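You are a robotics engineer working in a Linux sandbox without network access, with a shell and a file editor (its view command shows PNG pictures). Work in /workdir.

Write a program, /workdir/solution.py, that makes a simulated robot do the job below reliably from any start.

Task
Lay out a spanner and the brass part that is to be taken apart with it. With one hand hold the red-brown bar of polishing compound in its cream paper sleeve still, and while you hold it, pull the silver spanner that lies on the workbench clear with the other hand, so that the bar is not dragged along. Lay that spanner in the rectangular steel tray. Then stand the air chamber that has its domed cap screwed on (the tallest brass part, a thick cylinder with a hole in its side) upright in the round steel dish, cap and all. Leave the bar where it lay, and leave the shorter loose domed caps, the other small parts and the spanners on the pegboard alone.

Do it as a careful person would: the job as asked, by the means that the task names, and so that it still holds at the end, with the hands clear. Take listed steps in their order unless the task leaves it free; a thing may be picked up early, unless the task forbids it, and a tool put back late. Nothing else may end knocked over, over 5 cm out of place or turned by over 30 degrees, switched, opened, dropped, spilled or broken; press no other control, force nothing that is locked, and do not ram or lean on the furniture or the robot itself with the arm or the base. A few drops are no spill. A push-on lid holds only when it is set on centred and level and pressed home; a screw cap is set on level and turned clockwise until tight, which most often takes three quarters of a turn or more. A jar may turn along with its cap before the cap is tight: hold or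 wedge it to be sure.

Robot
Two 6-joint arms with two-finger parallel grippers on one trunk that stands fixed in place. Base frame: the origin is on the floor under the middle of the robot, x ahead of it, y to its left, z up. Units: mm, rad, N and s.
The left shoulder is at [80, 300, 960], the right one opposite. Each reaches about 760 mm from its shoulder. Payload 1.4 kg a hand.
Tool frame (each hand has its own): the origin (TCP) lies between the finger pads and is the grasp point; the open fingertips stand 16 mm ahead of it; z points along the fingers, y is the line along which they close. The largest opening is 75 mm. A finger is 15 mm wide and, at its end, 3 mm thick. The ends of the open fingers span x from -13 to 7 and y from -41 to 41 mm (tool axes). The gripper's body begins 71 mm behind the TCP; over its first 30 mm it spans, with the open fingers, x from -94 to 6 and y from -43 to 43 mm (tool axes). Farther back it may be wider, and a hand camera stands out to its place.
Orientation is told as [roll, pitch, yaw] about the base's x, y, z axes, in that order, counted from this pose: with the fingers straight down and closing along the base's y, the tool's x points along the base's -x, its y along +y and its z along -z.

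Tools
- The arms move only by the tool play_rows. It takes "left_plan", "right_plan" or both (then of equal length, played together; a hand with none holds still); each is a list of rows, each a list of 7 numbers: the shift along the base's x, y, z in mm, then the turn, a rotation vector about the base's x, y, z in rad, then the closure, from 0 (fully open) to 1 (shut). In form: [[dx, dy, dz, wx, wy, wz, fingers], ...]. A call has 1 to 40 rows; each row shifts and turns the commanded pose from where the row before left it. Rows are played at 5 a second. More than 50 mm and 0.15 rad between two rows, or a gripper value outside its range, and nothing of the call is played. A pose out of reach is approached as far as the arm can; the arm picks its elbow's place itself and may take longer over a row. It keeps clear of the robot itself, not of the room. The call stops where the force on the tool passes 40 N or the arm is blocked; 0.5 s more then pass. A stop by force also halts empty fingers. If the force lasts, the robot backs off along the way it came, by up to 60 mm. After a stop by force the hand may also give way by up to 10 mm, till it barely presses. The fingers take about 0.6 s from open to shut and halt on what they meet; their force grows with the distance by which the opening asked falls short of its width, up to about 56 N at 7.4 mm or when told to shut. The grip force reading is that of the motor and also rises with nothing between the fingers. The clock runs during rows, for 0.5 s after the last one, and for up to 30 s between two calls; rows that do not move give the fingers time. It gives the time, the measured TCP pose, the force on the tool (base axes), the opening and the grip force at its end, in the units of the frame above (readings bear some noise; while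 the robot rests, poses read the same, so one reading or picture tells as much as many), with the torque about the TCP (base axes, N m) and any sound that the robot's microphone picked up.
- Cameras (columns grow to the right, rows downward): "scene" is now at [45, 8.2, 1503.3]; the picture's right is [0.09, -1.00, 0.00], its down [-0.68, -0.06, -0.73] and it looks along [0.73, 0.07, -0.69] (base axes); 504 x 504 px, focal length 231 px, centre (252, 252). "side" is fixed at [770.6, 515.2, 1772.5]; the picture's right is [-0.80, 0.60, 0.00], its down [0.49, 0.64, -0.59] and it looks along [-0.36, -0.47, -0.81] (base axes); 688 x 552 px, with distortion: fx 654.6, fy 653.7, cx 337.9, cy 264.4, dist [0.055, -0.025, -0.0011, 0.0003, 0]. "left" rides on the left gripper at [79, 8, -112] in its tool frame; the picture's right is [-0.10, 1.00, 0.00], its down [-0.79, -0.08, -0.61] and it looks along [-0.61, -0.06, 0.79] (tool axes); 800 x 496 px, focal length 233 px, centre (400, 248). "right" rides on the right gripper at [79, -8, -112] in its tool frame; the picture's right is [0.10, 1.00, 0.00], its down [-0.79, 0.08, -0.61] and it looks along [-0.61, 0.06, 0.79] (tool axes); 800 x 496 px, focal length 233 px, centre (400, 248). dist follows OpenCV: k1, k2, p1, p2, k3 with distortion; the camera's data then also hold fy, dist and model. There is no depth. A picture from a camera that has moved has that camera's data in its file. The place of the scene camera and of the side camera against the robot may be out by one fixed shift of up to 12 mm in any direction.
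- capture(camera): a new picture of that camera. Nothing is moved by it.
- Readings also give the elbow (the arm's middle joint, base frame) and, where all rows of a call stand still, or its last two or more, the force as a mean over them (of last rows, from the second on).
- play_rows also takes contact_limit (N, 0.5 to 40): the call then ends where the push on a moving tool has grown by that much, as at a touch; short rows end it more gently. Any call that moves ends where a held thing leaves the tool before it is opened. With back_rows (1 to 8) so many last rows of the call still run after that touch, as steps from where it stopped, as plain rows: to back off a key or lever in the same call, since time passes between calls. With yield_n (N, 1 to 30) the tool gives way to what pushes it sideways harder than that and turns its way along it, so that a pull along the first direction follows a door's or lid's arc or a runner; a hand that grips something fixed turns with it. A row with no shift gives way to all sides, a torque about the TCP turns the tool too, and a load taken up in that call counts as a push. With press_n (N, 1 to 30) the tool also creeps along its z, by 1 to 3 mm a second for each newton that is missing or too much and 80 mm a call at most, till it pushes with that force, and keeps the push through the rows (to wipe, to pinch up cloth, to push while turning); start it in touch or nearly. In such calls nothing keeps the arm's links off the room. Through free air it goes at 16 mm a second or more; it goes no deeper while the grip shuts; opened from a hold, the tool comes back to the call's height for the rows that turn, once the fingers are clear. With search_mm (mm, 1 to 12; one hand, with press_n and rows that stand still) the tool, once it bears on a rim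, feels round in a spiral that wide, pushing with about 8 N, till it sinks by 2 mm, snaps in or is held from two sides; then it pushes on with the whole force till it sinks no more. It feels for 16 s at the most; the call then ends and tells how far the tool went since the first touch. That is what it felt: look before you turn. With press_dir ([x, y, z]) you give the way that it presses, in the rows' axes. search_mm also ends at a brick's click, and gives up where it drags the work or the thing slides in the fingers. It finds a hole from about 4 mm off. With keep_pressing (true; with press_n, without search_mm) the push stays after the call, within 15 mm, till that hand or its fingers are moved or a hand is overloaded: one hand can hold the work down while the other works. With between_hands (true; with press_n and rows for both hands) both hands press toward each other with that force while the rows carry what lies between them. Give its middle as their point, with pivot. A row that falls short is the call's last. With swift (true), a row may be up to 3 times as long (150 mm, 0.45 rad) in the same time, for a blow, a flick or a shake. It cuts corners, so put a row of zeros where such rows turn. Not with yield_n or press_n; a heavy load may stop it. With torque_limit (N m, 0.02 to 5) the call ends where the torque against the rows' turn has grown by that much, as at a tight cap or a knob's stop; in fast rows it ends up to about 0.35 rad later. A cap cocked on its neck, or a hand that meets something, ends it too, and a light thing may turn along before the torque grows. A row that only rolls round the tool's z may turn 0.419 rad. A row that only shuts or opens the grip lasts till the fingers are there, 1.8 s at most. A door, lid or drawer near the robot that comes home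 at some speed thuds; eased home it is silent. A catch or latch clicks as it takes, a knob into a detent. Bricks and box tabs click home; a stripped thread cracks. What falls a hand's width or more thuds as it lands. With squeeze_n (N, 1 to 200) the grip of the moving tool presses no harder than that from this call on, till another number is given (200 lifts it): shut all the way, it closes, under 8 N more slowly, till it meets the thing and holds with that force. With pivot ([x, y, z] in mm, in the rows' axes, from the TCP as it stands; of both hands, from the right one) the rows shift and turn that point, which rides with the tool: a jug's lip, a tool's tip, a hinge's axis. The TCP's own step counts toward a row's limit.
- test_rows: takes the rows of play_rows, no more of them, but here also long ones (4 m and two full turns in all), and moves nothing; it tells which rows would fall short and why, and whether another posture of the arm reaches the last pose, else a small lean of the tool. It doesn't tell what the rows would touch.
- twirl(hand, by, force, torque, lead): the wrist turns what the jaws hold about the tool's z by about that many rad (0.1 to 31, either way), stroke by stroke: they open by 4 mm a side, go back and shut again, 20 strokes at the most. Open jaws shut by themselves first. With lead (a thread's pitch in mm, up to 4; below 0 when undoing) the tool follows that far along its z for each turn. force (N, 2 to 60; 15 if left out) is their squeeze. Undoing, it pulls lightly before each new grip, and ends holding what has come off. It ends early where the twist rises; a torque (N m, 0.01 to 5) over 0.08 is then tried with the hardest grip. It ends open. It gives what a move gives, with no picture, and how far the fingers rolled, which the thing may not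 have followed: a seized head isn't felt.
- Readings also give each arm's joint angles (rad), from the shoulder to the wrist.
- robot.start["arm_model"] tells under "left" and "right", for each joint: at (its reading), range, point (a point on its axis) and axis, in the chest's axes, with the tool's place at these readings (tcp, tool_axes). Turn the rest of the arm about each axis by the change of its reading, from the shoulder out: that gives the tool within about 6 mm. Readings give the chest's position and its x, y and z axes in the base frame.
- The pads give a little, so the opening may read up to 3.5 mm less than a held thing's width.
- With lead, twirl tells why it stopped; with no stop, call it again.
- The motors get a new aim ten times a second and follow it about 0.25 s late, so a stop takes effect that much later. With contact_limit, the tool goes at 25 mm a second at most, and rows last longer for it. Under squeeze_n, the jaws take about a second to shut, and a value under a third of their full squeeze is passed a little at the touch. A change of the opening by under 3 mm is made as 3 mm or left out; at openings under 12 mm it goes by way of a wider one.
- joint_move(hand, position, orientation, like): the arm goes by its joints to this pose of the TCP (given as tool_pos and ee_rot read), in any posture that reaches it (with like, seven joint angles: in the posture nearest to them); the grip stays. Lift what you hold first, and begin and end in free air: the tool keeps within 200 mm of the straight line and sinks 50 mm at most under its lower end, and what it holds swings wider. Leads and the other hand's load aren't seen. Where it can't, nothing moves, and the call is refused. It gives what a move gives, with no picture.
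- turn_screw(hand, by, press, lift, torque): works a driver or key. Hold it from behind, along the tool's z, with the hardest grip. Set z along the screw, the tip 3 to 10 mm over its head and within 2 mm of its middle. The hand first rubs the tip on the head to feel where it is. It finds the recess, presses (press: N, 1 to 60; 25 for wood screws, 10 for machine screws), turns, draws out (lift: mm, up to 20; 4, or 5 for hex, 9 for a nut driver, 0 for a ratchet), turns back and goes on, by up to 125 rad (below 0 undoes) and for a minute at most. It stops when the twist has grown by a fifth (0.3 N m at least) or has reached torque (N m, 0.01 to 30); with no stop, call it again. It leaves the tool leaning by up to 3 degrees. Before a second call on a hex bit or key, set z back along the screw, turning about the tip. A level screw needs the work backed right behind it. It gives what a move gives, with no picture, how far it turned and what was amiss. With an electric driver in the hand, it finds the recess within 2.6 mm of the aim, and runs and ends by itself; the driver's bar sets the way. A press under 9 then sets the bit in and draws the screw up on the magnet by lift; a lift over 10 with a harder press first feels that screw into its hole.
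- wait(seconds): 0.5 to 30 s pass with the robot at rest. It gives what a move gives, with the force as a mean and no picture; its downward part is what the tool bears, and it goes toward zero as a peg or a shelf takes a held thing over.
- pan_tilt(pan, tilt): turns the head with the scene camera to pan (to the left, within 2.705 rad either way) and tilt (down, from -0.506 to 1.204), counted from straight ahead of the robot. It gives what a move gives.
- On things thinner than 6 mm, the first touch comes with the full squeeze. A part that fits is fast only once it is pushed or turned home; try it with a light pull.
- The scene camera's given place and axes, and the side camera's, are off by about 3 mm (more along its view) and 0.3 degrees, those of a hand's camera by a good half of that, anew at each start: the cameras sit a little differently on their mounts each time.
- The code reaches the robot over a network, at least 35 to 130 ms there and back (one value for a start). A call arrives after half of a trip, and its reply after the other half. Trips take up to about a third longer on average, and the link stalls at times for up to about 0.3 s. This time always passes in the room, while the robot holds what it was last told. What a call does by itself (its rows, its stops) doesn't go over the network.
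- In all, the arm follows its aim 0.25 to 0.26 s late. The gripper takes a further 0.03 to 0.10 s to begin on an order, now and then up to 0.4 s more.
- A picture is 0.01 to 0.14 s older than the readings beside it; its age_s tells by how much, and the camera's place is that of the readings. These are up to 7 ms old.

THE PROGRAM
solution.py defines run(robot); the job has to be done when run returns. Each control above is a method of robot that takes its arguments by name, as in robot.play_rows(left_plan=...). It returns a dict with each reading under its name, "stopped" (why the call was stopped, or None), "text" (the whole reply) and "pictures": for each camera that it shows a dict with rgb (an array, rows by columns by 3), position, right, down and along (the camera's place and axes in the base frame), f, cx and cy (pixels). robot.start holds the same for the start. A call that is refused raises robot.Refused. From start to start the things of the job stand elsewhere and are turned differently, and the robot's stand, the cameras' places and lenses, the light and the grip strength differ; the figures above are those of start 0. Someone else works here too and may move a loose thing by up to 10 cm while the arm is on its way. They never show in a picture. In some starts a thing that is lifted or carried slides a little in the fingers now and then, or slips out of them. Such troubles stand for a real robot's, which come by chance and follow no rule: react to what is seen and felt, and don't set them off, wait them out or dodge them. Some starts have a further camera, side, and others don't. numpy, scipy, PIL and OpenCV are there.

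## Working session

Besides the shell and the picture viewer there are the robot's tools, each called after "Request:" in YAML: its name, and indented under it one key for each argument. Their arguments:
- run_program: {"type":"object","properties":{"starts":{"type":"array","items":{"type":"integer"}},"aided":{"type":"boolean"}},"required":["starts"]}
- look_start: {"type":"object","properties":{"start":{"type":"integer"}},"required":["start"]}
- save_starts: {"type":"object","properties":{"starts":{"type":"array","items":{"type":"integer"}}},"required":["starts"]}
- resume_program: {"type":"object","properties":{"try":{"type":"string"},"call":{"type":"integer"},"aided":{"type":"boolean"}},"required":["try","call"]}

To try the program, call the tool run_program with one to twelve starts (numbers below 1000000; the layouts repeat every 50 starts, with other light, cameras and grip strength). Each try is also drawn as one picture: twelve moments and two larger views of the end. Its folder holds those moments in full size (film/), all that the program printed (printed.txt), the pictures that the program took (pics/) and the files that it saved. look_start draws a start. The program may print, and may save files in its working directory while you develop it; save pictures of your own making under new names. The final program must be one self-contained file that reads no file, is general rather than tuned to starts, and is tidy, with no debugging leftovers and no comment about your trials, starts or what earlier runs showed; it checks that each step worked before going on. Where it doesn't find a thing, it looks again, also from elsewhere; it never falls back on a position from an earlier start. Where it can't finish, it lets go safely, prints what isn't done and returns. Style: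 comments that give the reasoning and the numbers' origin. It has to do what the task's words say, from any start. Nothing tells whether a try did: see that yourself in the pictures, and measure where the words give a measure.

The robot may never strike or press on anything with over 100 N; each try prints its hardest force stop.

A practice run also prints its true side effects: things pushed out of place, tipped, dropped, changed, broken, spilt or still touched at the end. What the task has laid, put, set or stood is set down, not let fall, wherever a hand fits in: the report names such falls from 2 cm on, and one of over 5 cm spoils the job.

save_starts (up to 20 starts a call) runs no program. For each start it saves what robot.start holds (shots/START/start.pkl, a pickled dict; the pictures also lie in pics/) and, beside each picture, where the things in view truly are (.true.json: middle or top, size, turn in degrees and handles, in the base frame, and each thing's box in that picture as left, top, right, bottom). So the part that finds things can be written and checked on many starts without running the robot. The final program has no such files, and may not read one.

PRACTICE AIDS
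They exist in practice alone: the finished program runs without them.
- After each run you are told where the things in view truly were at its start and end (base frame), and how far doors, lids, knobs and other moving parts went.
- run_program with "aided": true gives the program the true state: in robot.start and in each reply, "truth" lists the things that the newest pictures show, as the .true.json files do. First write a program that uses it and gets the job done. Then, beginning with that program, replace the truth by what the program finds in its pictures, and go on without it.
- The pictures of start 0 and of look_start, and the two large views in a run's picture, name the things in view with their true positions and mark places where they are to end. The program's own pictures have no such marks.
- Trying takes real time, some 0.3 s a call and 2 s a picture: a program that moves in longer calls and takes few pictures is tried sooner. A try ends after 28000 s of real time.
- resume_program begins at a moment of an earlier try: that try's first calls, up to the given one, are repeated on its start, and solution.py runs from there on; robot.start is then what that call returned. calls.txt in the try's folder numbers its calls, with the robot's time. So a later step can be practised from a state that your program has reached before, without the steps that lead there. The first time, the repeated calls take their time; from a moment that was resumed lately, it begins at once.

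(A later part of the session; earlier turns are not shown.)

```bash
cd /workdir && wc -l src/* && cat src/f_job.py
```

```text
  109 src/a_head.py
  246 src/b_view.py
  329 src/c_shapes.py
  212 src/d_arm.py
  411 src/e_plan.py
  452 src/f_job.py
 1759 total


# ---------------------------------------------------------------- the job

# From the lookouts, each of these scores lies between a thing's own and that of look-alikes.
SURE = {"bar": 0.3, "spanner": 0.27, "tray": 0.3, "dish": 0.2, "chamber": 0.13}
FAINT = 0.22        # close up, a thing's edges fit by 0.35 or more, and those of others by chance
TRIES = 20
# How far a held thing commonly sits from where it was aimed at: along its length, along the
# closing line, square to both, and askew about that last direction (rad).
SEAT_PLAY = {"spanner": np.array([10, 3, 1.5, 0.05]), "chamber": np.array([10, 2, 7, 0.02])}


def lies_at(name, T, rest):
    """Whether a thing at T is down on what bears it at the pose rest, and stands as it should.
    Heights are known to about 5 mm, while a rim would keep it up by 18 at least."""
    rise = apply(T, SHAPES[name].solid) - apply(rest, SHAPES[name].solid)
    return (rise[:, 2].max() < 10 and dot(T[2, :3], rest[2, :3]) > np.cos(0.2)
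            and np.hypot(*(place(T) - place(rest))[:2]) < 30)


class Job:
    def __init__(self, robot):
        self.robot = robot
        self.arms = [Arm(robot, hand) for hand in HANDS]
        self.room = Room(self.arms)
        self.things = self.room.things
        self.first_view = self.bench = None
        self.holder = None          # the arm that is holding the bar
        self.pulled = False         # whether the spanner has been pulled clear
        self.lost = set(SHAPES)     # what has to be found before the job can go on
        self.strictness = 1.0       # the share of its usual score that is asked of a lost thing
        self.touched = set()        # what the fingers have been at, and may have upset
        self.placed = set()         # what has been set down in its home, not let fall into it

    # ------------------------------------------------------------ seeing

    def capture(self, camera):
        return View(self.robot.capture(camera=camera)["pictures"][camera])

    def hide_arms(self, view, own=None):
        for arm in self.arms:
            parts = [carried(arm.tcp, part) for part in hand_parts(arm.opening)]
            parts = parts[:3] if arm is own else parts + arm.posture(arm.joints(arm.tcp))[1]
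            for spheres in parts:
                view.hide(spheres)

    def hide_nearer(self, view, name):
        """Leave out the parts of other things that may cover the named one, such as a rim."""
        distances = {other: np.linalg.norm(self.room.solid(other) - place(view.camera), axis=1)
                     for other in self.things}
        for other in set(distances) - {name}:
            nearer = distances[other] < np.percentile(distances[name], 10)
            for sphere in swollen(self.room.solid(other)[nearer], 6):
                view.hide(sphere[None])

    def head_view(self):
        view = self.capture("scene")
        self.hide_arms(view)
        view.compare_with(self.first_view)
        self.bench.learn_ground(view)
        return view

    def hand_view(self, arm):
        """A picture by the hand's camera, which also shows where the hand and its load are."""
        view = self.capture(arm.hand)
        mount = np.linalg.inv(arm.read) @ view.camera
        view.camera = arm.tcp @ mount
        if arm.load:
            self.measure_seat(arm, view)
            view.hide(swollen(self.room.solid(arm.load), 0))
        self.hide_arms(view, arm)
        # A right match correlates by 0.45 to 0.9. Without one, the last correction stands.
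        for guess in (np.zeros(6), None) if arm.spin.any() else (None,):
            fix, match = self.bench.register(view, place(arm.tcp), guess)
            if match > 0.4:
                arm.is_truly_at(moved(arm.tcp, fix[:3], fix[3:]))
            view.camera = arm.tcp @ mount
            if match > 0.4:
                break
        self.bench.learn_ground(view)
        return view

    def measure_seat(self, arm, view):
        """Find how the load sits in the fingers, where it may have slid or swung."""
        # The fingers cover the spanner's far end, but the chamber shows well against them.
        for part in hand_parts(arm.opening)[2 * (arm.load == "chamber"):3]:
            view.hide(carried(arm.tcp, part))
        self.hide_nearer(view, arm.load)
        shape, pinch, play = SHAPES[arm.load], GRIPS[arm.load].pinch, SEAT_PLAY[arm.load]
        if view.share_shown(apply(arm.tcp @ arm.seat, shape.points)) < 0.45:
            return
        along = axes(arm.first_seat) @ shape.lengthwise
        sight = unit(pinch - place(np.linalg.inv(arm.tcp) @ view.camera))
        directions = np.array([along, EY, np.cross(along, EY)])
        last_along = axes(arm.seat) @ shape.lengthwise
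        last_swing = np.arctan2(np.cross(along, last_along)[1], dot(along, last_along))

        def seats(rows):
            turned = pose(pinch, about(EY, rows[:, 4]) @ about(directions[2], rows[:, 3]))
            return turned @ pose(rows[:, :3] @ directions - pinch) @ arm.first_seat

        def merit(rows, slack):
            # A swing toward the camera barely shows, so it is believed only on good evidence.
            # Seen end on, a shape would fit any one sharp edge, so that is ruled out.
            tries = seats(rows)
            end_on = abs(axes(tries) @ shape.lengthwise @ sight) > np.cos(0.13)
            doubt = (0.02 * abs(rows[:, :4] / play).sum(1) + (abs(rows[:, 4]) > 0.55) + end_on
                     + np.minimum(abs(rows[:, 4] - last_swing) / 2, 0.1))
            return likeness(shape, [view], arm.tcp @ tries, slack) - doubt

        # Glints run along both things and make false peaks, so several are climbed.
        slides = np.transpose(combinations(np.arange(-36, 37, 2), [0], [0], [0],
                                           np.linspace(-0.51, 0.51, 35)))
        peaks = []
        for deep, askew in ((0, 0), (1, 0), (-1, 0), (2, 0), (-2, 0), (0, 1.5), (0, -1.5)):
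            rows = slides + np.r_[(0, 0, deep, askew) * play, 0]
            peaks.append(climb(merit, rows[merit(rows, 1.5).argmax()],
                               np.diag([1.5, 1, 1.5, 0.025, 0.025]), (1.5, 0.8, 0.3)))
        seat = seats(np.array(peaks))[merit(np.array(peaks), 0.3).argmax()]
        if likeness(shape, [view], (arm.tcp @ seat)[None], 0.3)[0] > FAINT:
            arm.seat = seat

    def may_be_anywhere(self, name):
        """What the fingers have been at may have been dropped or upset."""
        return name in self.touched and name in HOMES

    def search_for(self, name, views, about_there, reach, off_bench=True):
        shape = shape_at(name, about_there)
        if off_bench and self.may_be_anywhere(name):
            shape = shape.dropped_on(self.room.relief(name))
        return search(shape, views, about_there, reach)

    def look(self, arm, name):
        """Find the named thing anew from close by. It is a setback if it isn't where it was."""
        view, before = self.hand_view(arm), self.things[name]
        shape = shape_at(name, before)
        self.hide_nearer(view, name)
        if view.share_shown(apply(before, shape.points)) < 0.4:
            return

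        def credit(sighting):
            # Close up, steel mirrors the dark gripper, so colours count for less than edges.
            return sighting.edges + sighting.score / 2

        # Someone may have moved the thing by 100 mm, though not from the bench onto a rim. Rims
        # look too much like a fallen chamber for that to be sought so far.
        reach = (15, 15) if shape is FALLEN else (100, 100)
        rivals = self.search_for(name, [view], before, reach, shape.underside(before) > 2)
        found, rival = polish(shape, [view], before, doubt=0.005), max(rivals, key=credit)
        if credit(rival) > 1.2 * credit(found):
            found = rival
        if found.edges < FAINT:
            self.lost.add(name)
            raise Setback(f"the {name} isn't where it was")
        self.things[name] = found.pose
        shift, spin = apart(before, found.pose)
        if shift > 20 or spin > 0.2:
            raise Setback(f"the {name} has moved")

    def spot(self, name, views):
        """Note where the views show the named thing, if they do."""
        def credit(sighting):
            off = {other: apart(T, sighting.pose)[0] for other, T in self.things.items()}
            # The tray could pass for the dish, but their middles can't be closer than 130 mm.
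            if name == "dish" and off.get("tray", np.inf) < 100:
                return 0
            # The known place has the benefit of the doubt, and only the fingers send things far.
            shift = off.get(name, 0)
            return sighting.score * (1.15 if shift < 8 and name in off else
                                     1 if shift < 130 or self.may_be_anywhere(name) else 0.6)

        middle, before = pose((530, 0, BENCH)), self.things.get(name)
        ways_up = middle @ WAYS_UP.get(name in self.touched and name, [pose()])
        found = [] if before is None else [polish(shape_at(name, before), views, before)]
        for first in range(len(views) if name in self.lost else 1):
            for way_up in ways_up:
                found += self.search_for(name, views[first:] + views[:first], way_up, (220, 600))
            # A bare pass is accepted only once every view has had its say.
            best = max(found, key=credit)
            if credit(best) > SURE[name] * (self.strictness if first == len(views) - 1 else 1.5):
                self.things[name] = best.pose
                self.lost.discard(name)
                return

    def find(self, views=()):
        """Find all things anew from the lookouts, and look from further in and further out while
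        one is lost. An arm that holds something stays where it is."""
        views = list(views)
        in_hand = {arm.load for arm in self.arms} | {self.holder and "bar"}
        self.lost -= in_hand
        sought = [name for name in SHAPES if name not in in_hand | (self.placed - self.lost)]
        for distance in (300, 140, 480):
            lookers = [arm for arm in self.arms if arm is not self.holder]
            for arm in lookers:
                if not arm.load:
                    self.travel(arm, self.lookout(arm, distance))
            views = (views or [self.head_view()]) + [self.hand_view(arm) for arm in lookers]
            for name in sought:
                self.spot(name, views)
            sought = [name for name in sought if name in self.lost]
            # A dropped thing may lie where it shows poorly, so each vain look lowers the demands.
            self.strictness = max(self.strictness - 0.06, 0.7) if sought else 1.0
            if not sought:
                return views
        raise NoRoom(f"the {sought[0]} is nowhere to be seen")

    def survey(self):
        """Map the bench with the arms out of the way, and find all that is on it."""
        for arm in self.arms:
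            # The hands may start as low as the bench top, just before its edge.
            arm.line_to(moved(arm.tcp, (1015 - place(arm.tcp)[2]) * UP), 40)
            aside = pose((190, 570 * arm.side, 1040), leaning(65 * arm.side, 12))
            ends = arm.joints(np.array([arm.tcp, aside]))
            arm.follow(arm.posture(np.linspace(*ends, 300))[0], 40)
        self.robot.pan_tilt(pan=0, tilt=0.45)
        self.first_view = self.capture("scene")
        self.bench = BenchMap(self.first_view)
        views = self.find([self.first_view])
        known = [self.room.solid(name) for name in SHAPES]
        self.room.clutter = cKDTree(self.bench.clutter(views, known))
        self.room.front_edge = np.percentile(self.bench.cells[self.bench.bare][:, 0], 0.5)
        for name in HOMES:
            # A thing that falls back onto its own place leaves the picture much as it was.
            self.first_view.hide(swollen(self.room.solid(name), 0))

    def is_home(self, name):
        return name in self.placed and lies_at(name, self.things[name], self.room.rests(name)[0])

    # ------------------------------------------------------------ moving

    @staticmethod
    def lookout(arm, distance=300):
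        """High enough to be clear of everything; the camera then sees most of the bench."""
        return pose((430, distance * arm.side, 1100), leaning(0, 28))

    def travel(self, arm, goal):
        shift, spin = apart(arm.tcp, goal)
        if shift > 20 or spin > 0.1:
            arm.follow(self.room.path(arm, goal), 22 if arm.load else 32)

    # ------------------------------------------------------------ handling

    def approach(self, arm, name, kind, grip):
        """Bring the fingers to that grip on the thing, with two looks at it on the way."""
        def target():
            return self.things[name] @ GRIPS[kind].poses[grip]

        self.room.tried.append(target())
        arm.set_fingers(self.room.opening(kind))
        self.travel(arm, backed_off(target(), GRIPS[kind].stand_off))
        self.look(arm, name)
        way = way_out(target())
        arm.align(target(), way, 6)
        self.touched.add(name)
        if arm.descend(target(), way, 24) > 34:
            raise Setback(f"something is in the way to the {name}")
        self.look(arm, name)
        arm.align(target(), way, 3)
        # The low things need the fingertips right down on what they lie on, which is felt for.
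        # Under a spanner that lies on a rim there is nothing to feel; its height is known to 3 mm.
        on_rim = place(self.things[name])[2] > BENCH + 8
        if arm.descend(target(), way, 0 if name == "chamber" else -3 if on_rim else -12) > 8:
            raise Setback(f"the fingers don't get down to the {name}")

    def rake(self, arm, grip):
        self.approach(arm, "spanner", "rake", grip)
        # The stroke leads a little downward, which keeps the fingertips on the bench.
        stroke = axes(self.things["spanner"]) @ STROKES[grip] - 4 * UP
        arm.withdraw(unit(stroke), np.linalg.norm(stroke))
        self.things["spanner"] = self.things["spanner"] @ RAKED[grip]
        arm.withdraw(UP, 30)

    def take(self, arm, name, grip):
        grips = GRIPS[name]
        self.approach(arm, name, name, grip)
        if (grips.poses[grip] != grips.held[grip]).any():
            # Another 7 N or so keep them there while they swivel it.
            arm.play(np.tile(np.r_[-6 * way_out(arm.tcp), 0, 0, 0], (3, 1)))
        self.placed.discard(name)
        arm.set_fingers(0, grips.squeeze)
        if not grips.widths[0] < arm.opening < grips.widths[1]:
            raise Setback(f"the fingers missed the {name}")
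        if name in HOMES:
            # The fingers centre the thing between them, but not in their own plane.
            miss = place(np.linalg.inv(self.things[name] @ grips.poses[grip]) @ arm.tcp) * (1, 0, 1)
            arm.load = name
            arm.seat = arm.first_seat = moved(np.linalg.inv(grips.held[grip]), -miss)

    def let_go(self, arm, name):
        arm.load = None
        arm.set_fingers(max(self.room.opening(name), arm.opening))
        arm.withdraw(way_out(arm.tcp), GRIPS[name].stand_off)

    def get_clear(self, arm, name):
        """Lower any load until something bears it, and open and raise a hand that is low down."""
        if arm.load:
            arm.descend(moved(arm.tcp, -300 * UP), UP, 0)
        if arm.load or place(arm.tcp)[2] < BENCH + 110:
            self.let_go(arm, arm.load or name)

    def hold_bar(self):
        holder, grip = self.room.share_out()
        self.take(holder, "bar", grip)
        self.holder = holder

    def bar_is_held(self):
        if self.holder:
            self.holder.note(self.robot.wait(seconds=0.5))
        return self.holder and self.holder.opening > GRIPS["bar"].widths[0]

    def release_bar(self):
        if self.holder:
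            holder, self.holder = self.holder, None
            self.let_go(holder, "bar")
            self.travel(holder, self.lookout(holder))

    def pull_clear(self, arm):
        """Draw the spanner away from the bar with the fingertips just off the bench."""
        if not self.bar_is_held():
            self.let_go(arm, "spanner")
            raise Setback("the bar is no longer held")
        arm.withdraw(UP, 12)
        arm.line_to(self.room.pull_goal(arm), 12)

    def lift(self, arm):
        """Raise the load to the height at which it is carried, just over the rims."""
        arm.withdraw(UP, GRIPS[arm.load].lift - SHAPES[arm.load].underside(arm.tcp @ arm.seat))

    def fetch(self, name):
        """Take the thing up with the arm that suits best, which is returned."""
        bar_needed = name == "spanner" and not self.pulled
        if bar_needed and not self.holder:
            self.hold_bar()
        arms = [self.room.other(self.holder)] if bar_needed else self.arms
        arm, kind, grip = self.room.choose(name, arms, self.holder)
        if arm is self.holder:
            self.release_bar()
        if kind == "rake":
            self.rake(arm, grip)
            raise Setback("the spanner first had to be raked within reach")
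        self.take(arm, name, grip)
        if bar_needed:
            self.pull_clear(arm)
        self.lift(arm)
        return arm

    def put(self, arm):
        """Set the load down in its home or, if this grip can't, where it can be taken anew."""
        name = arm.load
        grips, home, rests = GRIPS[name], HOMES[name], RESTS[name]
        self.pulled = True
        self.hand_view(arm)
        grip = self.room.release_pose(arm)
        costs = self.room.strain(arm, name, self.things[home] @ rests @ grip)
        if np.isinf(costs.min()):
            home, (rests, onward) = None, self.room.waysides(name)
            costs = (self.room.strain(arm, name, rests @ grip) + onward
                     + np.linalg.norm(place(rests) - place(arm.tcp), axis=1) / 100)
        if np.isinf(costs.min(initial=np.inf)):
            raise NoRoom(f"there is no room to set the {name} down")

        def rest():
            return self.things.get(home, pose()) @ rests[costs.argmin()]

        def target():
            return rest() @ self.room.release_pose(arm)

        self.room.tried.append(target())
        self.travel(arm, moved(target(), (grips.lift + 5) * UP))
        for tolerance, until in ((4, grips.lift - 15), (1.5, -15)):
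            if home:
                self.look(arm, home)
            else:
                self.hand_view(arm)
            arm.align(target(), UP, tolerance)
            left = arm.descend(target(), UP, until)
        self.hand_view(arm)
        if left < until + 2 or not lies_at(name, arm.tcp @ arm.seat, target() @ arm.seat):
            raise Setback(f"the {name} has not come to rest")
        # Taking the push off first keeps the opening fingers from dragging the tray.
        arm.play([np.r_[8 * UP, 0, 0, 0]])
        self.things[name] = moved(rest(), (place(arm.tcp @ arm.seat) - place(rest())) * (1, 1, 0))
        if home:
            self.placed.add(name)
        self.let_go(arm, name)
        self.look(arm, name)
        self.travel(arm, self.lookout(arm))

    # ------------------------------------------------------------ the course of the job

    def recover(self, name, setback):
        """Get the hands clear of the bench, and take stock anew."""
        no_room, crowded = isinstance(setback, NoRoom), isinstance(setback, Crowded)
        for arm in self.arms:
            # A grip is given up if no room is found even with the fingers at their narrowest.
            if arm.load and not (no_room and self.room.narrowing > 24):
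                self.lift(arm)
            elif arm is not self.holder:
                self.get_clear(arm, name)
        self.room.berth = max(self.room.berth + 8 * crowded - 4 * no_room, 15)
        self.room.narrowing += 12 * no_room
        if no_room or (crowded and self.pulled) or not self.bar_is_held():
            self.release_bar()
        self.lost.add(name)
        self.find()

    def bring_home(self, name):
        setback, self.room.narrowing = None, 0
        for _ in range(TRIES):
            try:
                if setback:
                    self.recover(name, setback)
                    setback = None
                if not self.is_home(name):
                    self.put(next((a for a in self.arms if a.load), None) or self.fetch(name))
                if self.is_home(name):
                    self.release_bar()
                    return
            except Setback as trouble:
                print(f"Trying again: {trouble}.")
                setback = trouble.with_traceback(None)      # the traceback would pin its pictures
        raise GiveUp(setback or f"the {name} doesn't stay as it is put")

    def leave(self):
        """Let go of whatever is still held, once something bears it, and get the hands clear."""
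        regardless = suppress(Setback, self.robot.Refused)
        for arm in self.arms:
            with regardless:
                self.get_clear(arm, "bar")
            with regardless:
                # A stop on the way down means that the load is borne, too.
                if arm.load:
                    self.let_go(arm, arm.load)
            with regardless:
                self.travel(arm, self.lookout(arm))


def run(robot):
    job = Job(robot)
    try:
        job.survey()
        job.bring_home("spanner")
        with suppress(Setback):
            job.find()
        job.bring_home("chamber")
        print("Done: the spanner lies in the tray and the chamber stands in the dish.")
    except (Setback, GiveUp, robot.Refused) as reason:
        job.leave()
        undone = [f"the {name} is not in the {home}"
                  for name, home in HOMES.items() if not job.is_home(name)]
        print(f"Not done, as {reason}: {' and '.join(undone)}.")
```

```bash
cd /workdir && cat src/a_head.py src/b_view.py
```

```text
"""Lay the spanner in the tray while the bar is held, then stand the air chamber in the dish.

Units are mm, rad and N. Places are told in the bench map: the base frame as the head camera
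sees it. The hands' readings are several degrees off, so each hand picture is matched to the
mottling of the bench top in that map, which tells where the hand truly is.
"""
from collections import namedtuple
from contextlib import suppress
from copy import copy
from itertools import product

import cv2
import numpy as np
from scipy.interpolate import interp1d
from scipy.spatial import cKDTree
from scipy.spatial.distance import cdist
from scipy.spatial.transform import Rotation

BENCH = 880.0                       # height of the bench top; the fingers confirm it by touch
EX, EY, UP = np.eye(3)
HANDS = {"left": 1, "right": -1}    # the side of the base's y that each shoulder is on


class Setback(Exception):
    """A step did not work out, and is worth another try."""


class NoRoom(Setback):
    """No grip or no way is free."""


class Crowded(Setback):
    """The robot has held one arm back from the other."""


class GiveUp(Exception):
    """The job cannot be taken further."""


# ---------------------------------------------------------------- poses
# A pose is a 4 x 4 matrix. All helpers also take stacks of them.

def unit(v):
    return v / np.maximum(np.linalg.norm(v, axis=-1, keepdims=True), 1e-9)


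def dot(a, b):
    return (a * b).sum(-1)


def pose(shift=(0, 0, 0), axes=np.eye(3)):
    shift = np.asarray(shift, float)
    out = np.zeros(np.broadcast_shapes(shift.shape[:-1], axes.shape[:-2]) + (4, 4))
    out[..., :3, :3], out[..., :3, 3], out[..., 3, 3] = axes, shift, 1
    return out


def turn(vector):
    vector = np.asarray(vector, float)
    matrices = Rotation.from_rotvec(vector.reshape(-1, 3)).as_matrix()
    return matrices.reshape(vector.shape[:-1] + (3, 3))


def about(axis, angle):
    return turn(np.multiply.outer(angle, axis))


def place(T):
    return T[..., :3, 3]


def axes(T):
    return T[..., :3, :3]


def apply(T, points):
    return points @ np.swapaxes(axes(T), -1, -2) + place(T)[..., None, :]


def moved(T, shift=(0, 0, 0), spin=(0, 0, 0)):
    """T shifted, and turned about its own origin, in the outer frame's axes."""
    return pose(place(T) + shift, turn(spin) @ axes(T))


def step_to(A, B):
    """The shift and the rotation vector that take A to B, as six numbers."""
    spin = Rotation.from_matrix(axes(B) @ np.swapaxes(axes(A), -1, -2)).as_rotvec()
    return np.concatenate([place(B) - place(A), spin], -1)


def apart(A, B):
    step = step_to(A, B)
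    return np.linalg.norm(step[..., :3], axis=-1), np.linalg.norm(step[..., 3:], axis=-1)


def between(A, B, shares):
    steps = np.multiply.outer(shares, step_to(A, B))
    return moved(A, steps[..., :3], steps[..., 3:])


def in_parts(rows, size):
    """Long stacks are worked off in parts, to spare memory."""
    return np.array_split(rows, len(rows) // size + 1)


def combinations(*values):
    return [v.ravel() for v in np.meshgrid(*values, indexing="ij")]


# ---------------------------------------------------------------- pictures

CORNERS = 0.8 * np.column_stack(combinations(*[(-1, 1)] * 3))   # stand in for a unit sphere


def blur(image, sigma):
    return cv2.GaussianBlur(image, (0, 0), sigma)


def sample(image, uv):
    """Image values at any array of (column, row); zero outside the image."""
    flat = np.asarray(uv, np.float32).reshape(-1, 2)
    # cv2.remap takes no more than 32767 rows or columns, hence the folding.
    folded = np.pad(flat, ((0, -len(flat) % 1024), (0, 0))).reshape(-1, 1024, 2)
    values = cv2.remap(image, folded, None, cv2.INTER_LINEAR).reshape((-1,) + image.shape[2:])
    return values[:len(flat)].reshape(uv.shape[:-1] + image.shape[2:])


def disc(radius):
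    return cv2.getStructuringElement(cv2.MORPH_ELLIPSE, (2 * radius + 1,) * 2)


class View:
    """One picture with its camera's pose. Log colours make all cues free of the exposure."""

    def __init__(self, picture):
        self.log = np.log(picture["rgb"].astype(np.float32) + 8)
        red, green, blue = np.moveaxis(blur(self.log, 0.6), 2, 0)
        self.colour = np.dstack([(red + green + blue) / 3, red - green, green - blue])
        self.ground = None          # the bare bench's colour in each cell of the bench map
        self.camera = pose(picture["position"], Rotation.from_matrix(np.column_stack(
            [picture["right"], picture["down"], picture["along"]])).as_matrix())
        self.focal = picture["f"]
        self.centre = np.array([picture["cx"], picture["cy"]]) - 0.5
        self.free = np.pad(np.ones(np.subtract(self.log.shape[:2], 4), np.float32), 2)
        self.fields = {}
        self.changed = None         # per pixel, from 0 to 1, against an earlier picture

    def compare_with(self, earlier):
        """Grain and moving shadows change a pixel by under 0.08, and a thing by 0.2 or more.
        What is hidden in the earlier view counts as changed."""
        change = blur(self.log - earlier.log, 0.8)
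        change = cv2.dilate(abs(change - np.median(change, (0, 1))).mean(2), disc(1))
        change = np.clip(change / 0.12 - 0.67, 1 - earlier.free, 1)
        self.changed = np.where(self.free, change, np.float32(0.7))

    def project(self, points):
        local = (points - place(self.camera)) @ axes(self.camera)
        return local[..., :2] * self.focal / np.maximum(local[..., 2:], 1e-3) + self.centre

    def share_shown(self, points):
        return sample(self.free, self.project(points)).mean()

    def hide(self, spheres):
        """Leave out of all judging what the convex hull of these spheres covers."""
        points = (spheres[:, None, :3] + spheres[:, None, 3:] * CORNERS).reshape(-1, 3)
        ahead = points[(points - place(self.camera)) @ self.camera[:3, 2] > 10]
        if len(ahead):
            hull = cv2.convexHull(np.clip(self.project(ahead), -5000, 5000).astype(np.int32))
            cv2.polylines(cv2.fillConvexPoly(self.free, hull, 0), [hull], True, 0, 5)
            self.fields = {}

    def edges(self, sigma):
        """Per pixel: the edge direction at twice its angle, and whether the pixel is of use.

        Doubling the angle drops the edge's sign, as steel may be lighter or darker than its
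        ground. The strength levels off softly, so that glints don't outvote faint outlines.
        """
        sigma = round(2 * sigma) / 2
        if sigma not in self.fields:
            dy, dx = np.gradient(blur(self.log, 0.8), axis=(0, 1))
            xx, xy, yy = [(a * b).mean(2) for a, b in ((dx, dx), (dx, dy), (dy, dy))]
            tensor = np.dstack([xx - yy, 2 * xy, xx + yy]) * self.free[..., None]
            grain = max(np.median(xx + yy), 0.006 ** 2)
            if sigma:
                tensor = blur(tensor, sigma)
            power = tensor[..., 2:] + 1e-9
            strength = np.sqrt(power) / (np.sqrt(power) + 3 * np.sqrt(grain))
            self.fields[sigma] = np.dstack([tensor[..., :2] / power * strength, self.free])
        return self.fields[sigma]


class BenchMap:
    """The bench top as the head camera saw it, laid out flat."""

    CELL = 2.0                          # finer than the head camera's 3 mm a pixel
    CORNER = np.array([260.0, -760.0])  # the map covers all that the arms can reach
    ROWS, COLUMNS = 760, 350

    def __init__(self, view):
        x, y = np.meshgrid(np.arange(self.COLUMNS) * self.CELL, np.arange(self.ROWS) * self.CELL)
        self.cells = np.dstack([x + self.CORNER[0], y + self.CORNER[1], 0 * x + BENCH])
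        self.mottling, self.smooth = self.flatten(view)
        self.bare = self.bare_in(view)
        self.learn_ground(view)

    @classmethod
    def cell_of(cls, points):
        return (points[..., :2] - cls.CORNER) / cls.CELL

    @classmethod
    def paint(cls, cells, points, value, margin, border=None):
        """Fill the points' hull, and draw a border that reaches margin mm to either side."""
        hull = cv2.convexHull(cls.cell_of(points).round().astype(np.int32))
        cv2.fillConvexPoly(cells, hull, value)
        cv2.polylines(cells, [hull], True, border or value, int(2 * margin / cls.CELL))

    def bare_in(self, view):
        """The cells in which a view shows the bare bench."""
        smooth = self.flatten(view)[1] > 0
        # Most of what is smooth 450 to 700 mm ahead is bench; its hue tells the rest of it.
        light, hue = np.split(sample(blur(view.colour, 1), view.project(self.cells)), [1], 2)
        ahead = smooth & (abs(self.cells[..., 0] - 575) < 125)
        if not ahead.any():
            return ahead
        alike = smooth & (abs(hue - np.median(hue[ahead], 0)) < (0.09, 0.2)).all(2)
        # The floors of tray and dish are smooth too. They outshine the bench round them by 0.3
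        # or more, where its own sheen reaches 0.2, or else they are islands of under 20000 mm2.
        total, weight = [blur(np.float32(a * alike), 150 / self.CELL) for a in (light[..., 0], 1)]
        alike &= light[..., 0] < total / (weight + 1e-6) + 0.27
        _, labels, stats, _ = cv2.connectedComponentsWithStats(alike.astype(np.uint8))
        return alike & (stats[labels, cv2.CC_STAT_AREA] * self.CELL ** 2 > 25000)

    def clutter(self, views, known):
        """Points 8 mm apart that fill whatever else may stand on the bench.

        A line of sight that ends on bare bench has passed through air, and nothing stands over
        air. The known things, given as points, count as air, and so does all before the bench.
        """
        bare = [np.float32(self.bare_in(view)) for view in views]
        behind_edge = np.maximum.accumulate(cv2.dilate(bare[0], np.ones((151, 1))), 1)
        in_sight = sample(views[0].free, views[0].project(self.cells))
        standing = cv2.erode(np.uint8(behind_edge * in_sight), disc(6))
        for points in known:
            self.paint(standing, points, 0, 16)
        standing, found = standing[::4, ::4], []
        for height in range(0, 200, 8):
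            level = self.cells[::4, ::4] + height * UP
            for view, mask in zip(views, bare):
                eye = place(view.camera)
                landing = eye + (level - eye) * (eye[2] - BENCH) / max(eye[2] - BENCH - height, 1)
                standing = standing * (sample(mask, self.cell_of(landing)) < 0.5)
            # Stains and shadows come out as slivers or up to 16 mm high, and are not counted.
            standing = cv2.morphologyEx(standing, cv2.MORPH_OPEN, np.ones((3, 3)))
            if height > 16:
                found.append(level[standing > 0])
        return np.concatenate(found)

    def learn_ground(self, view):
        """Sheen and shade change the bench's colour from place to place and view to view."""
        uv = view.project(self.cells)
        weight = (self.bare * (sample(view.free, uv) > 0.99)).astype(np.float32)[..., None]
        colour = sample(view.colour, uv) * weight
        overall = colour.sum((0, 1)) / (weight.sum() + 1e-6)
        colour, weight = blur(colour, 35 / self.CELL), blur(weight, 35 / self.CELL)[..., None]
        view.ground = (colour + 0.01 * overall) / (weight + 0.01)

    def flatten(self, view):
        """The mottling that a view shows in each cell, and the cells where it shows it."""
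        uv = view.project(self.cells)
        offset = self.cells - place(view.camera)
        depth = offset @ view.camera[:3, 2]
        pixel_length = depth / view.focal * np.linalg.norm(offset, axis=2) / -offset[..., 2]
        grey = view.log.mean(2)
        # Near a hand camera a cell spans several pixels, which must be averaged first.
        grey = np.where(depth < 0.6 * self.CELL * view.focal,
                        sample(blur(grey, 1.6), uv), sample(blur(grey, 0.6), uv))
        # Mottles are about 15 mm across and change by under 3 % a mm; things have steeper edges.
        seen = (sample(view.free, uv) > 0.99) & (pixel_length < 9)
        steep = np.hypot(*np.gradient(blur(grey, 1))) > 0.03 * self.CELL
        smooth = cv2.erode((seen & ~steep).astype(np.uint8), disc(2))
        smooth = cv2.morphologyEx(smooth, cv2.MORPH_OPEN, disc(3)).astype(np.float32)

        def mean(values, mm):
            return blur(values * smooth, mm / self.CELL) / (blur(smooth, mm / self.CELL) + 1e-4)

        # A band pass removes grain and lighting; damping by its local power tames shadows.
        band = mean(grey, 2.5) - mean(grey, 12)
        power = mean(band ** 2, 15)
        usual = np.median(power[smooth > 0]) if smooth.any() else 1.0
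        return (2 * band * np.sqrt(usual) / (power + usual) * smooth).astype(np.float32), smooth

    def register(self, view, tcp, guess=None):
        """Put a hand's view where its mottling matches the map's.

        Returns the correction (shift, and turn about the TCP) and the correlation reached.
        Without a guess, all turns up to 9 degrees are tried.
        """
        as_read = view.camera
        lever = place(as_read) - tcp

        def camera(fix):
            return pose(tcp + fix[:3] + turn(fix[3:]) @ lever, turn(fix[3:]) @ axes(as_read))

        def rays(fix, count):
            view.camera = camera(fix)
            values, smooth = self.flatten(view)
            chosen = np.flatnonzero(smooth)
            chosen = chosen[::len(chosen) // count + 1]
            offsets = self.cells.reshape(-1, 3)[chosen] - place(view.camera)
            return offsets @ turn(fix[3:]), values.ravel()[chosen]

        def landing(fix, directions):
            spin = turn(fix[3:])
            eye, down = tcp + fix[:3] + spin @ lever, directions @ spin.T
            return self.cell_of(eye + down * (BENCH - eye[2]) / np.minimum(down[:, 2:], -1e-3))

        def refine(fix, directions, values, layers):
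            # Gauss-Newton, tied weakly to the start so that a narrow view cannot wander off.
            start, tie = fix, 10 / np.array([6, 6, 6, 0.04, 0.04, 0.04]) ** 2
            nudges = np.diag([0.1, 0.1, 0.1, 1e-4, 1e-4, 1e-4])
            for _ in range(12):
                cells = landing(fix, directions)
                found = sample(layers, cells)
                mapped, slope, weight = found[:, 0], found[:, 1:3], found[:, 3]
                match = weight @ (values * mapped) / np.sqrt(
                    (weight @ values ** 2 + 20) * (weight @ mapped ** 2 + 20))
                miss = values - match * mapped
                jacobian = np.array([dot(landing(fix + n, directions) - cells, slope) / n.sum()
                                     for n in nudges])
                weighted = jacobian * weight / (1 + miss ** 2)
                fix = fix + np.linalg.solve(weighted @ jacobian.T * max(match, 0.3) + np.diag(tie),
                                            weighted @ miss - tie * (fix - start))
            return fix, match

        def layers_of(mottling):
            return np.dstack([mottling, *np.gradient(mottling)[::-1],
                              cv2.erode(self.smooth, disc(1))])

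        coarse = layers_of(blur(self.mottling, 1.5))
        directions, values = rays(np.zeros(6) if guess is None else guess, 3000)
        if len(values) < 300:
            return guess, 0.0
        starts = [guess]
        if guess is None:
            spins = np.radians(np.transpose(combinations(*[np.arange(-9, 9.1, 1.5)] * 3)))
            tries = np.pad(spins[np.linalg.norm(spins, axis=1) < np.radians(9.1)], ((0, 0), (3, 0)))
            fits = [values @ sample(coarse, landing(t, directions))[:, 0] for t in tries]
            starts = tries[np.argsort(fits)[-30:]]
        fix = max((refine(s, directions, values, coarse) for s in starts), key=lambda r: r[1])[0]
        fix, match = refine(fix, *rays(fix, 20000), layers_of(self.mottling))
        view.camera = camera(fix)
        self.learn_ground(view)
        return fix, match
```

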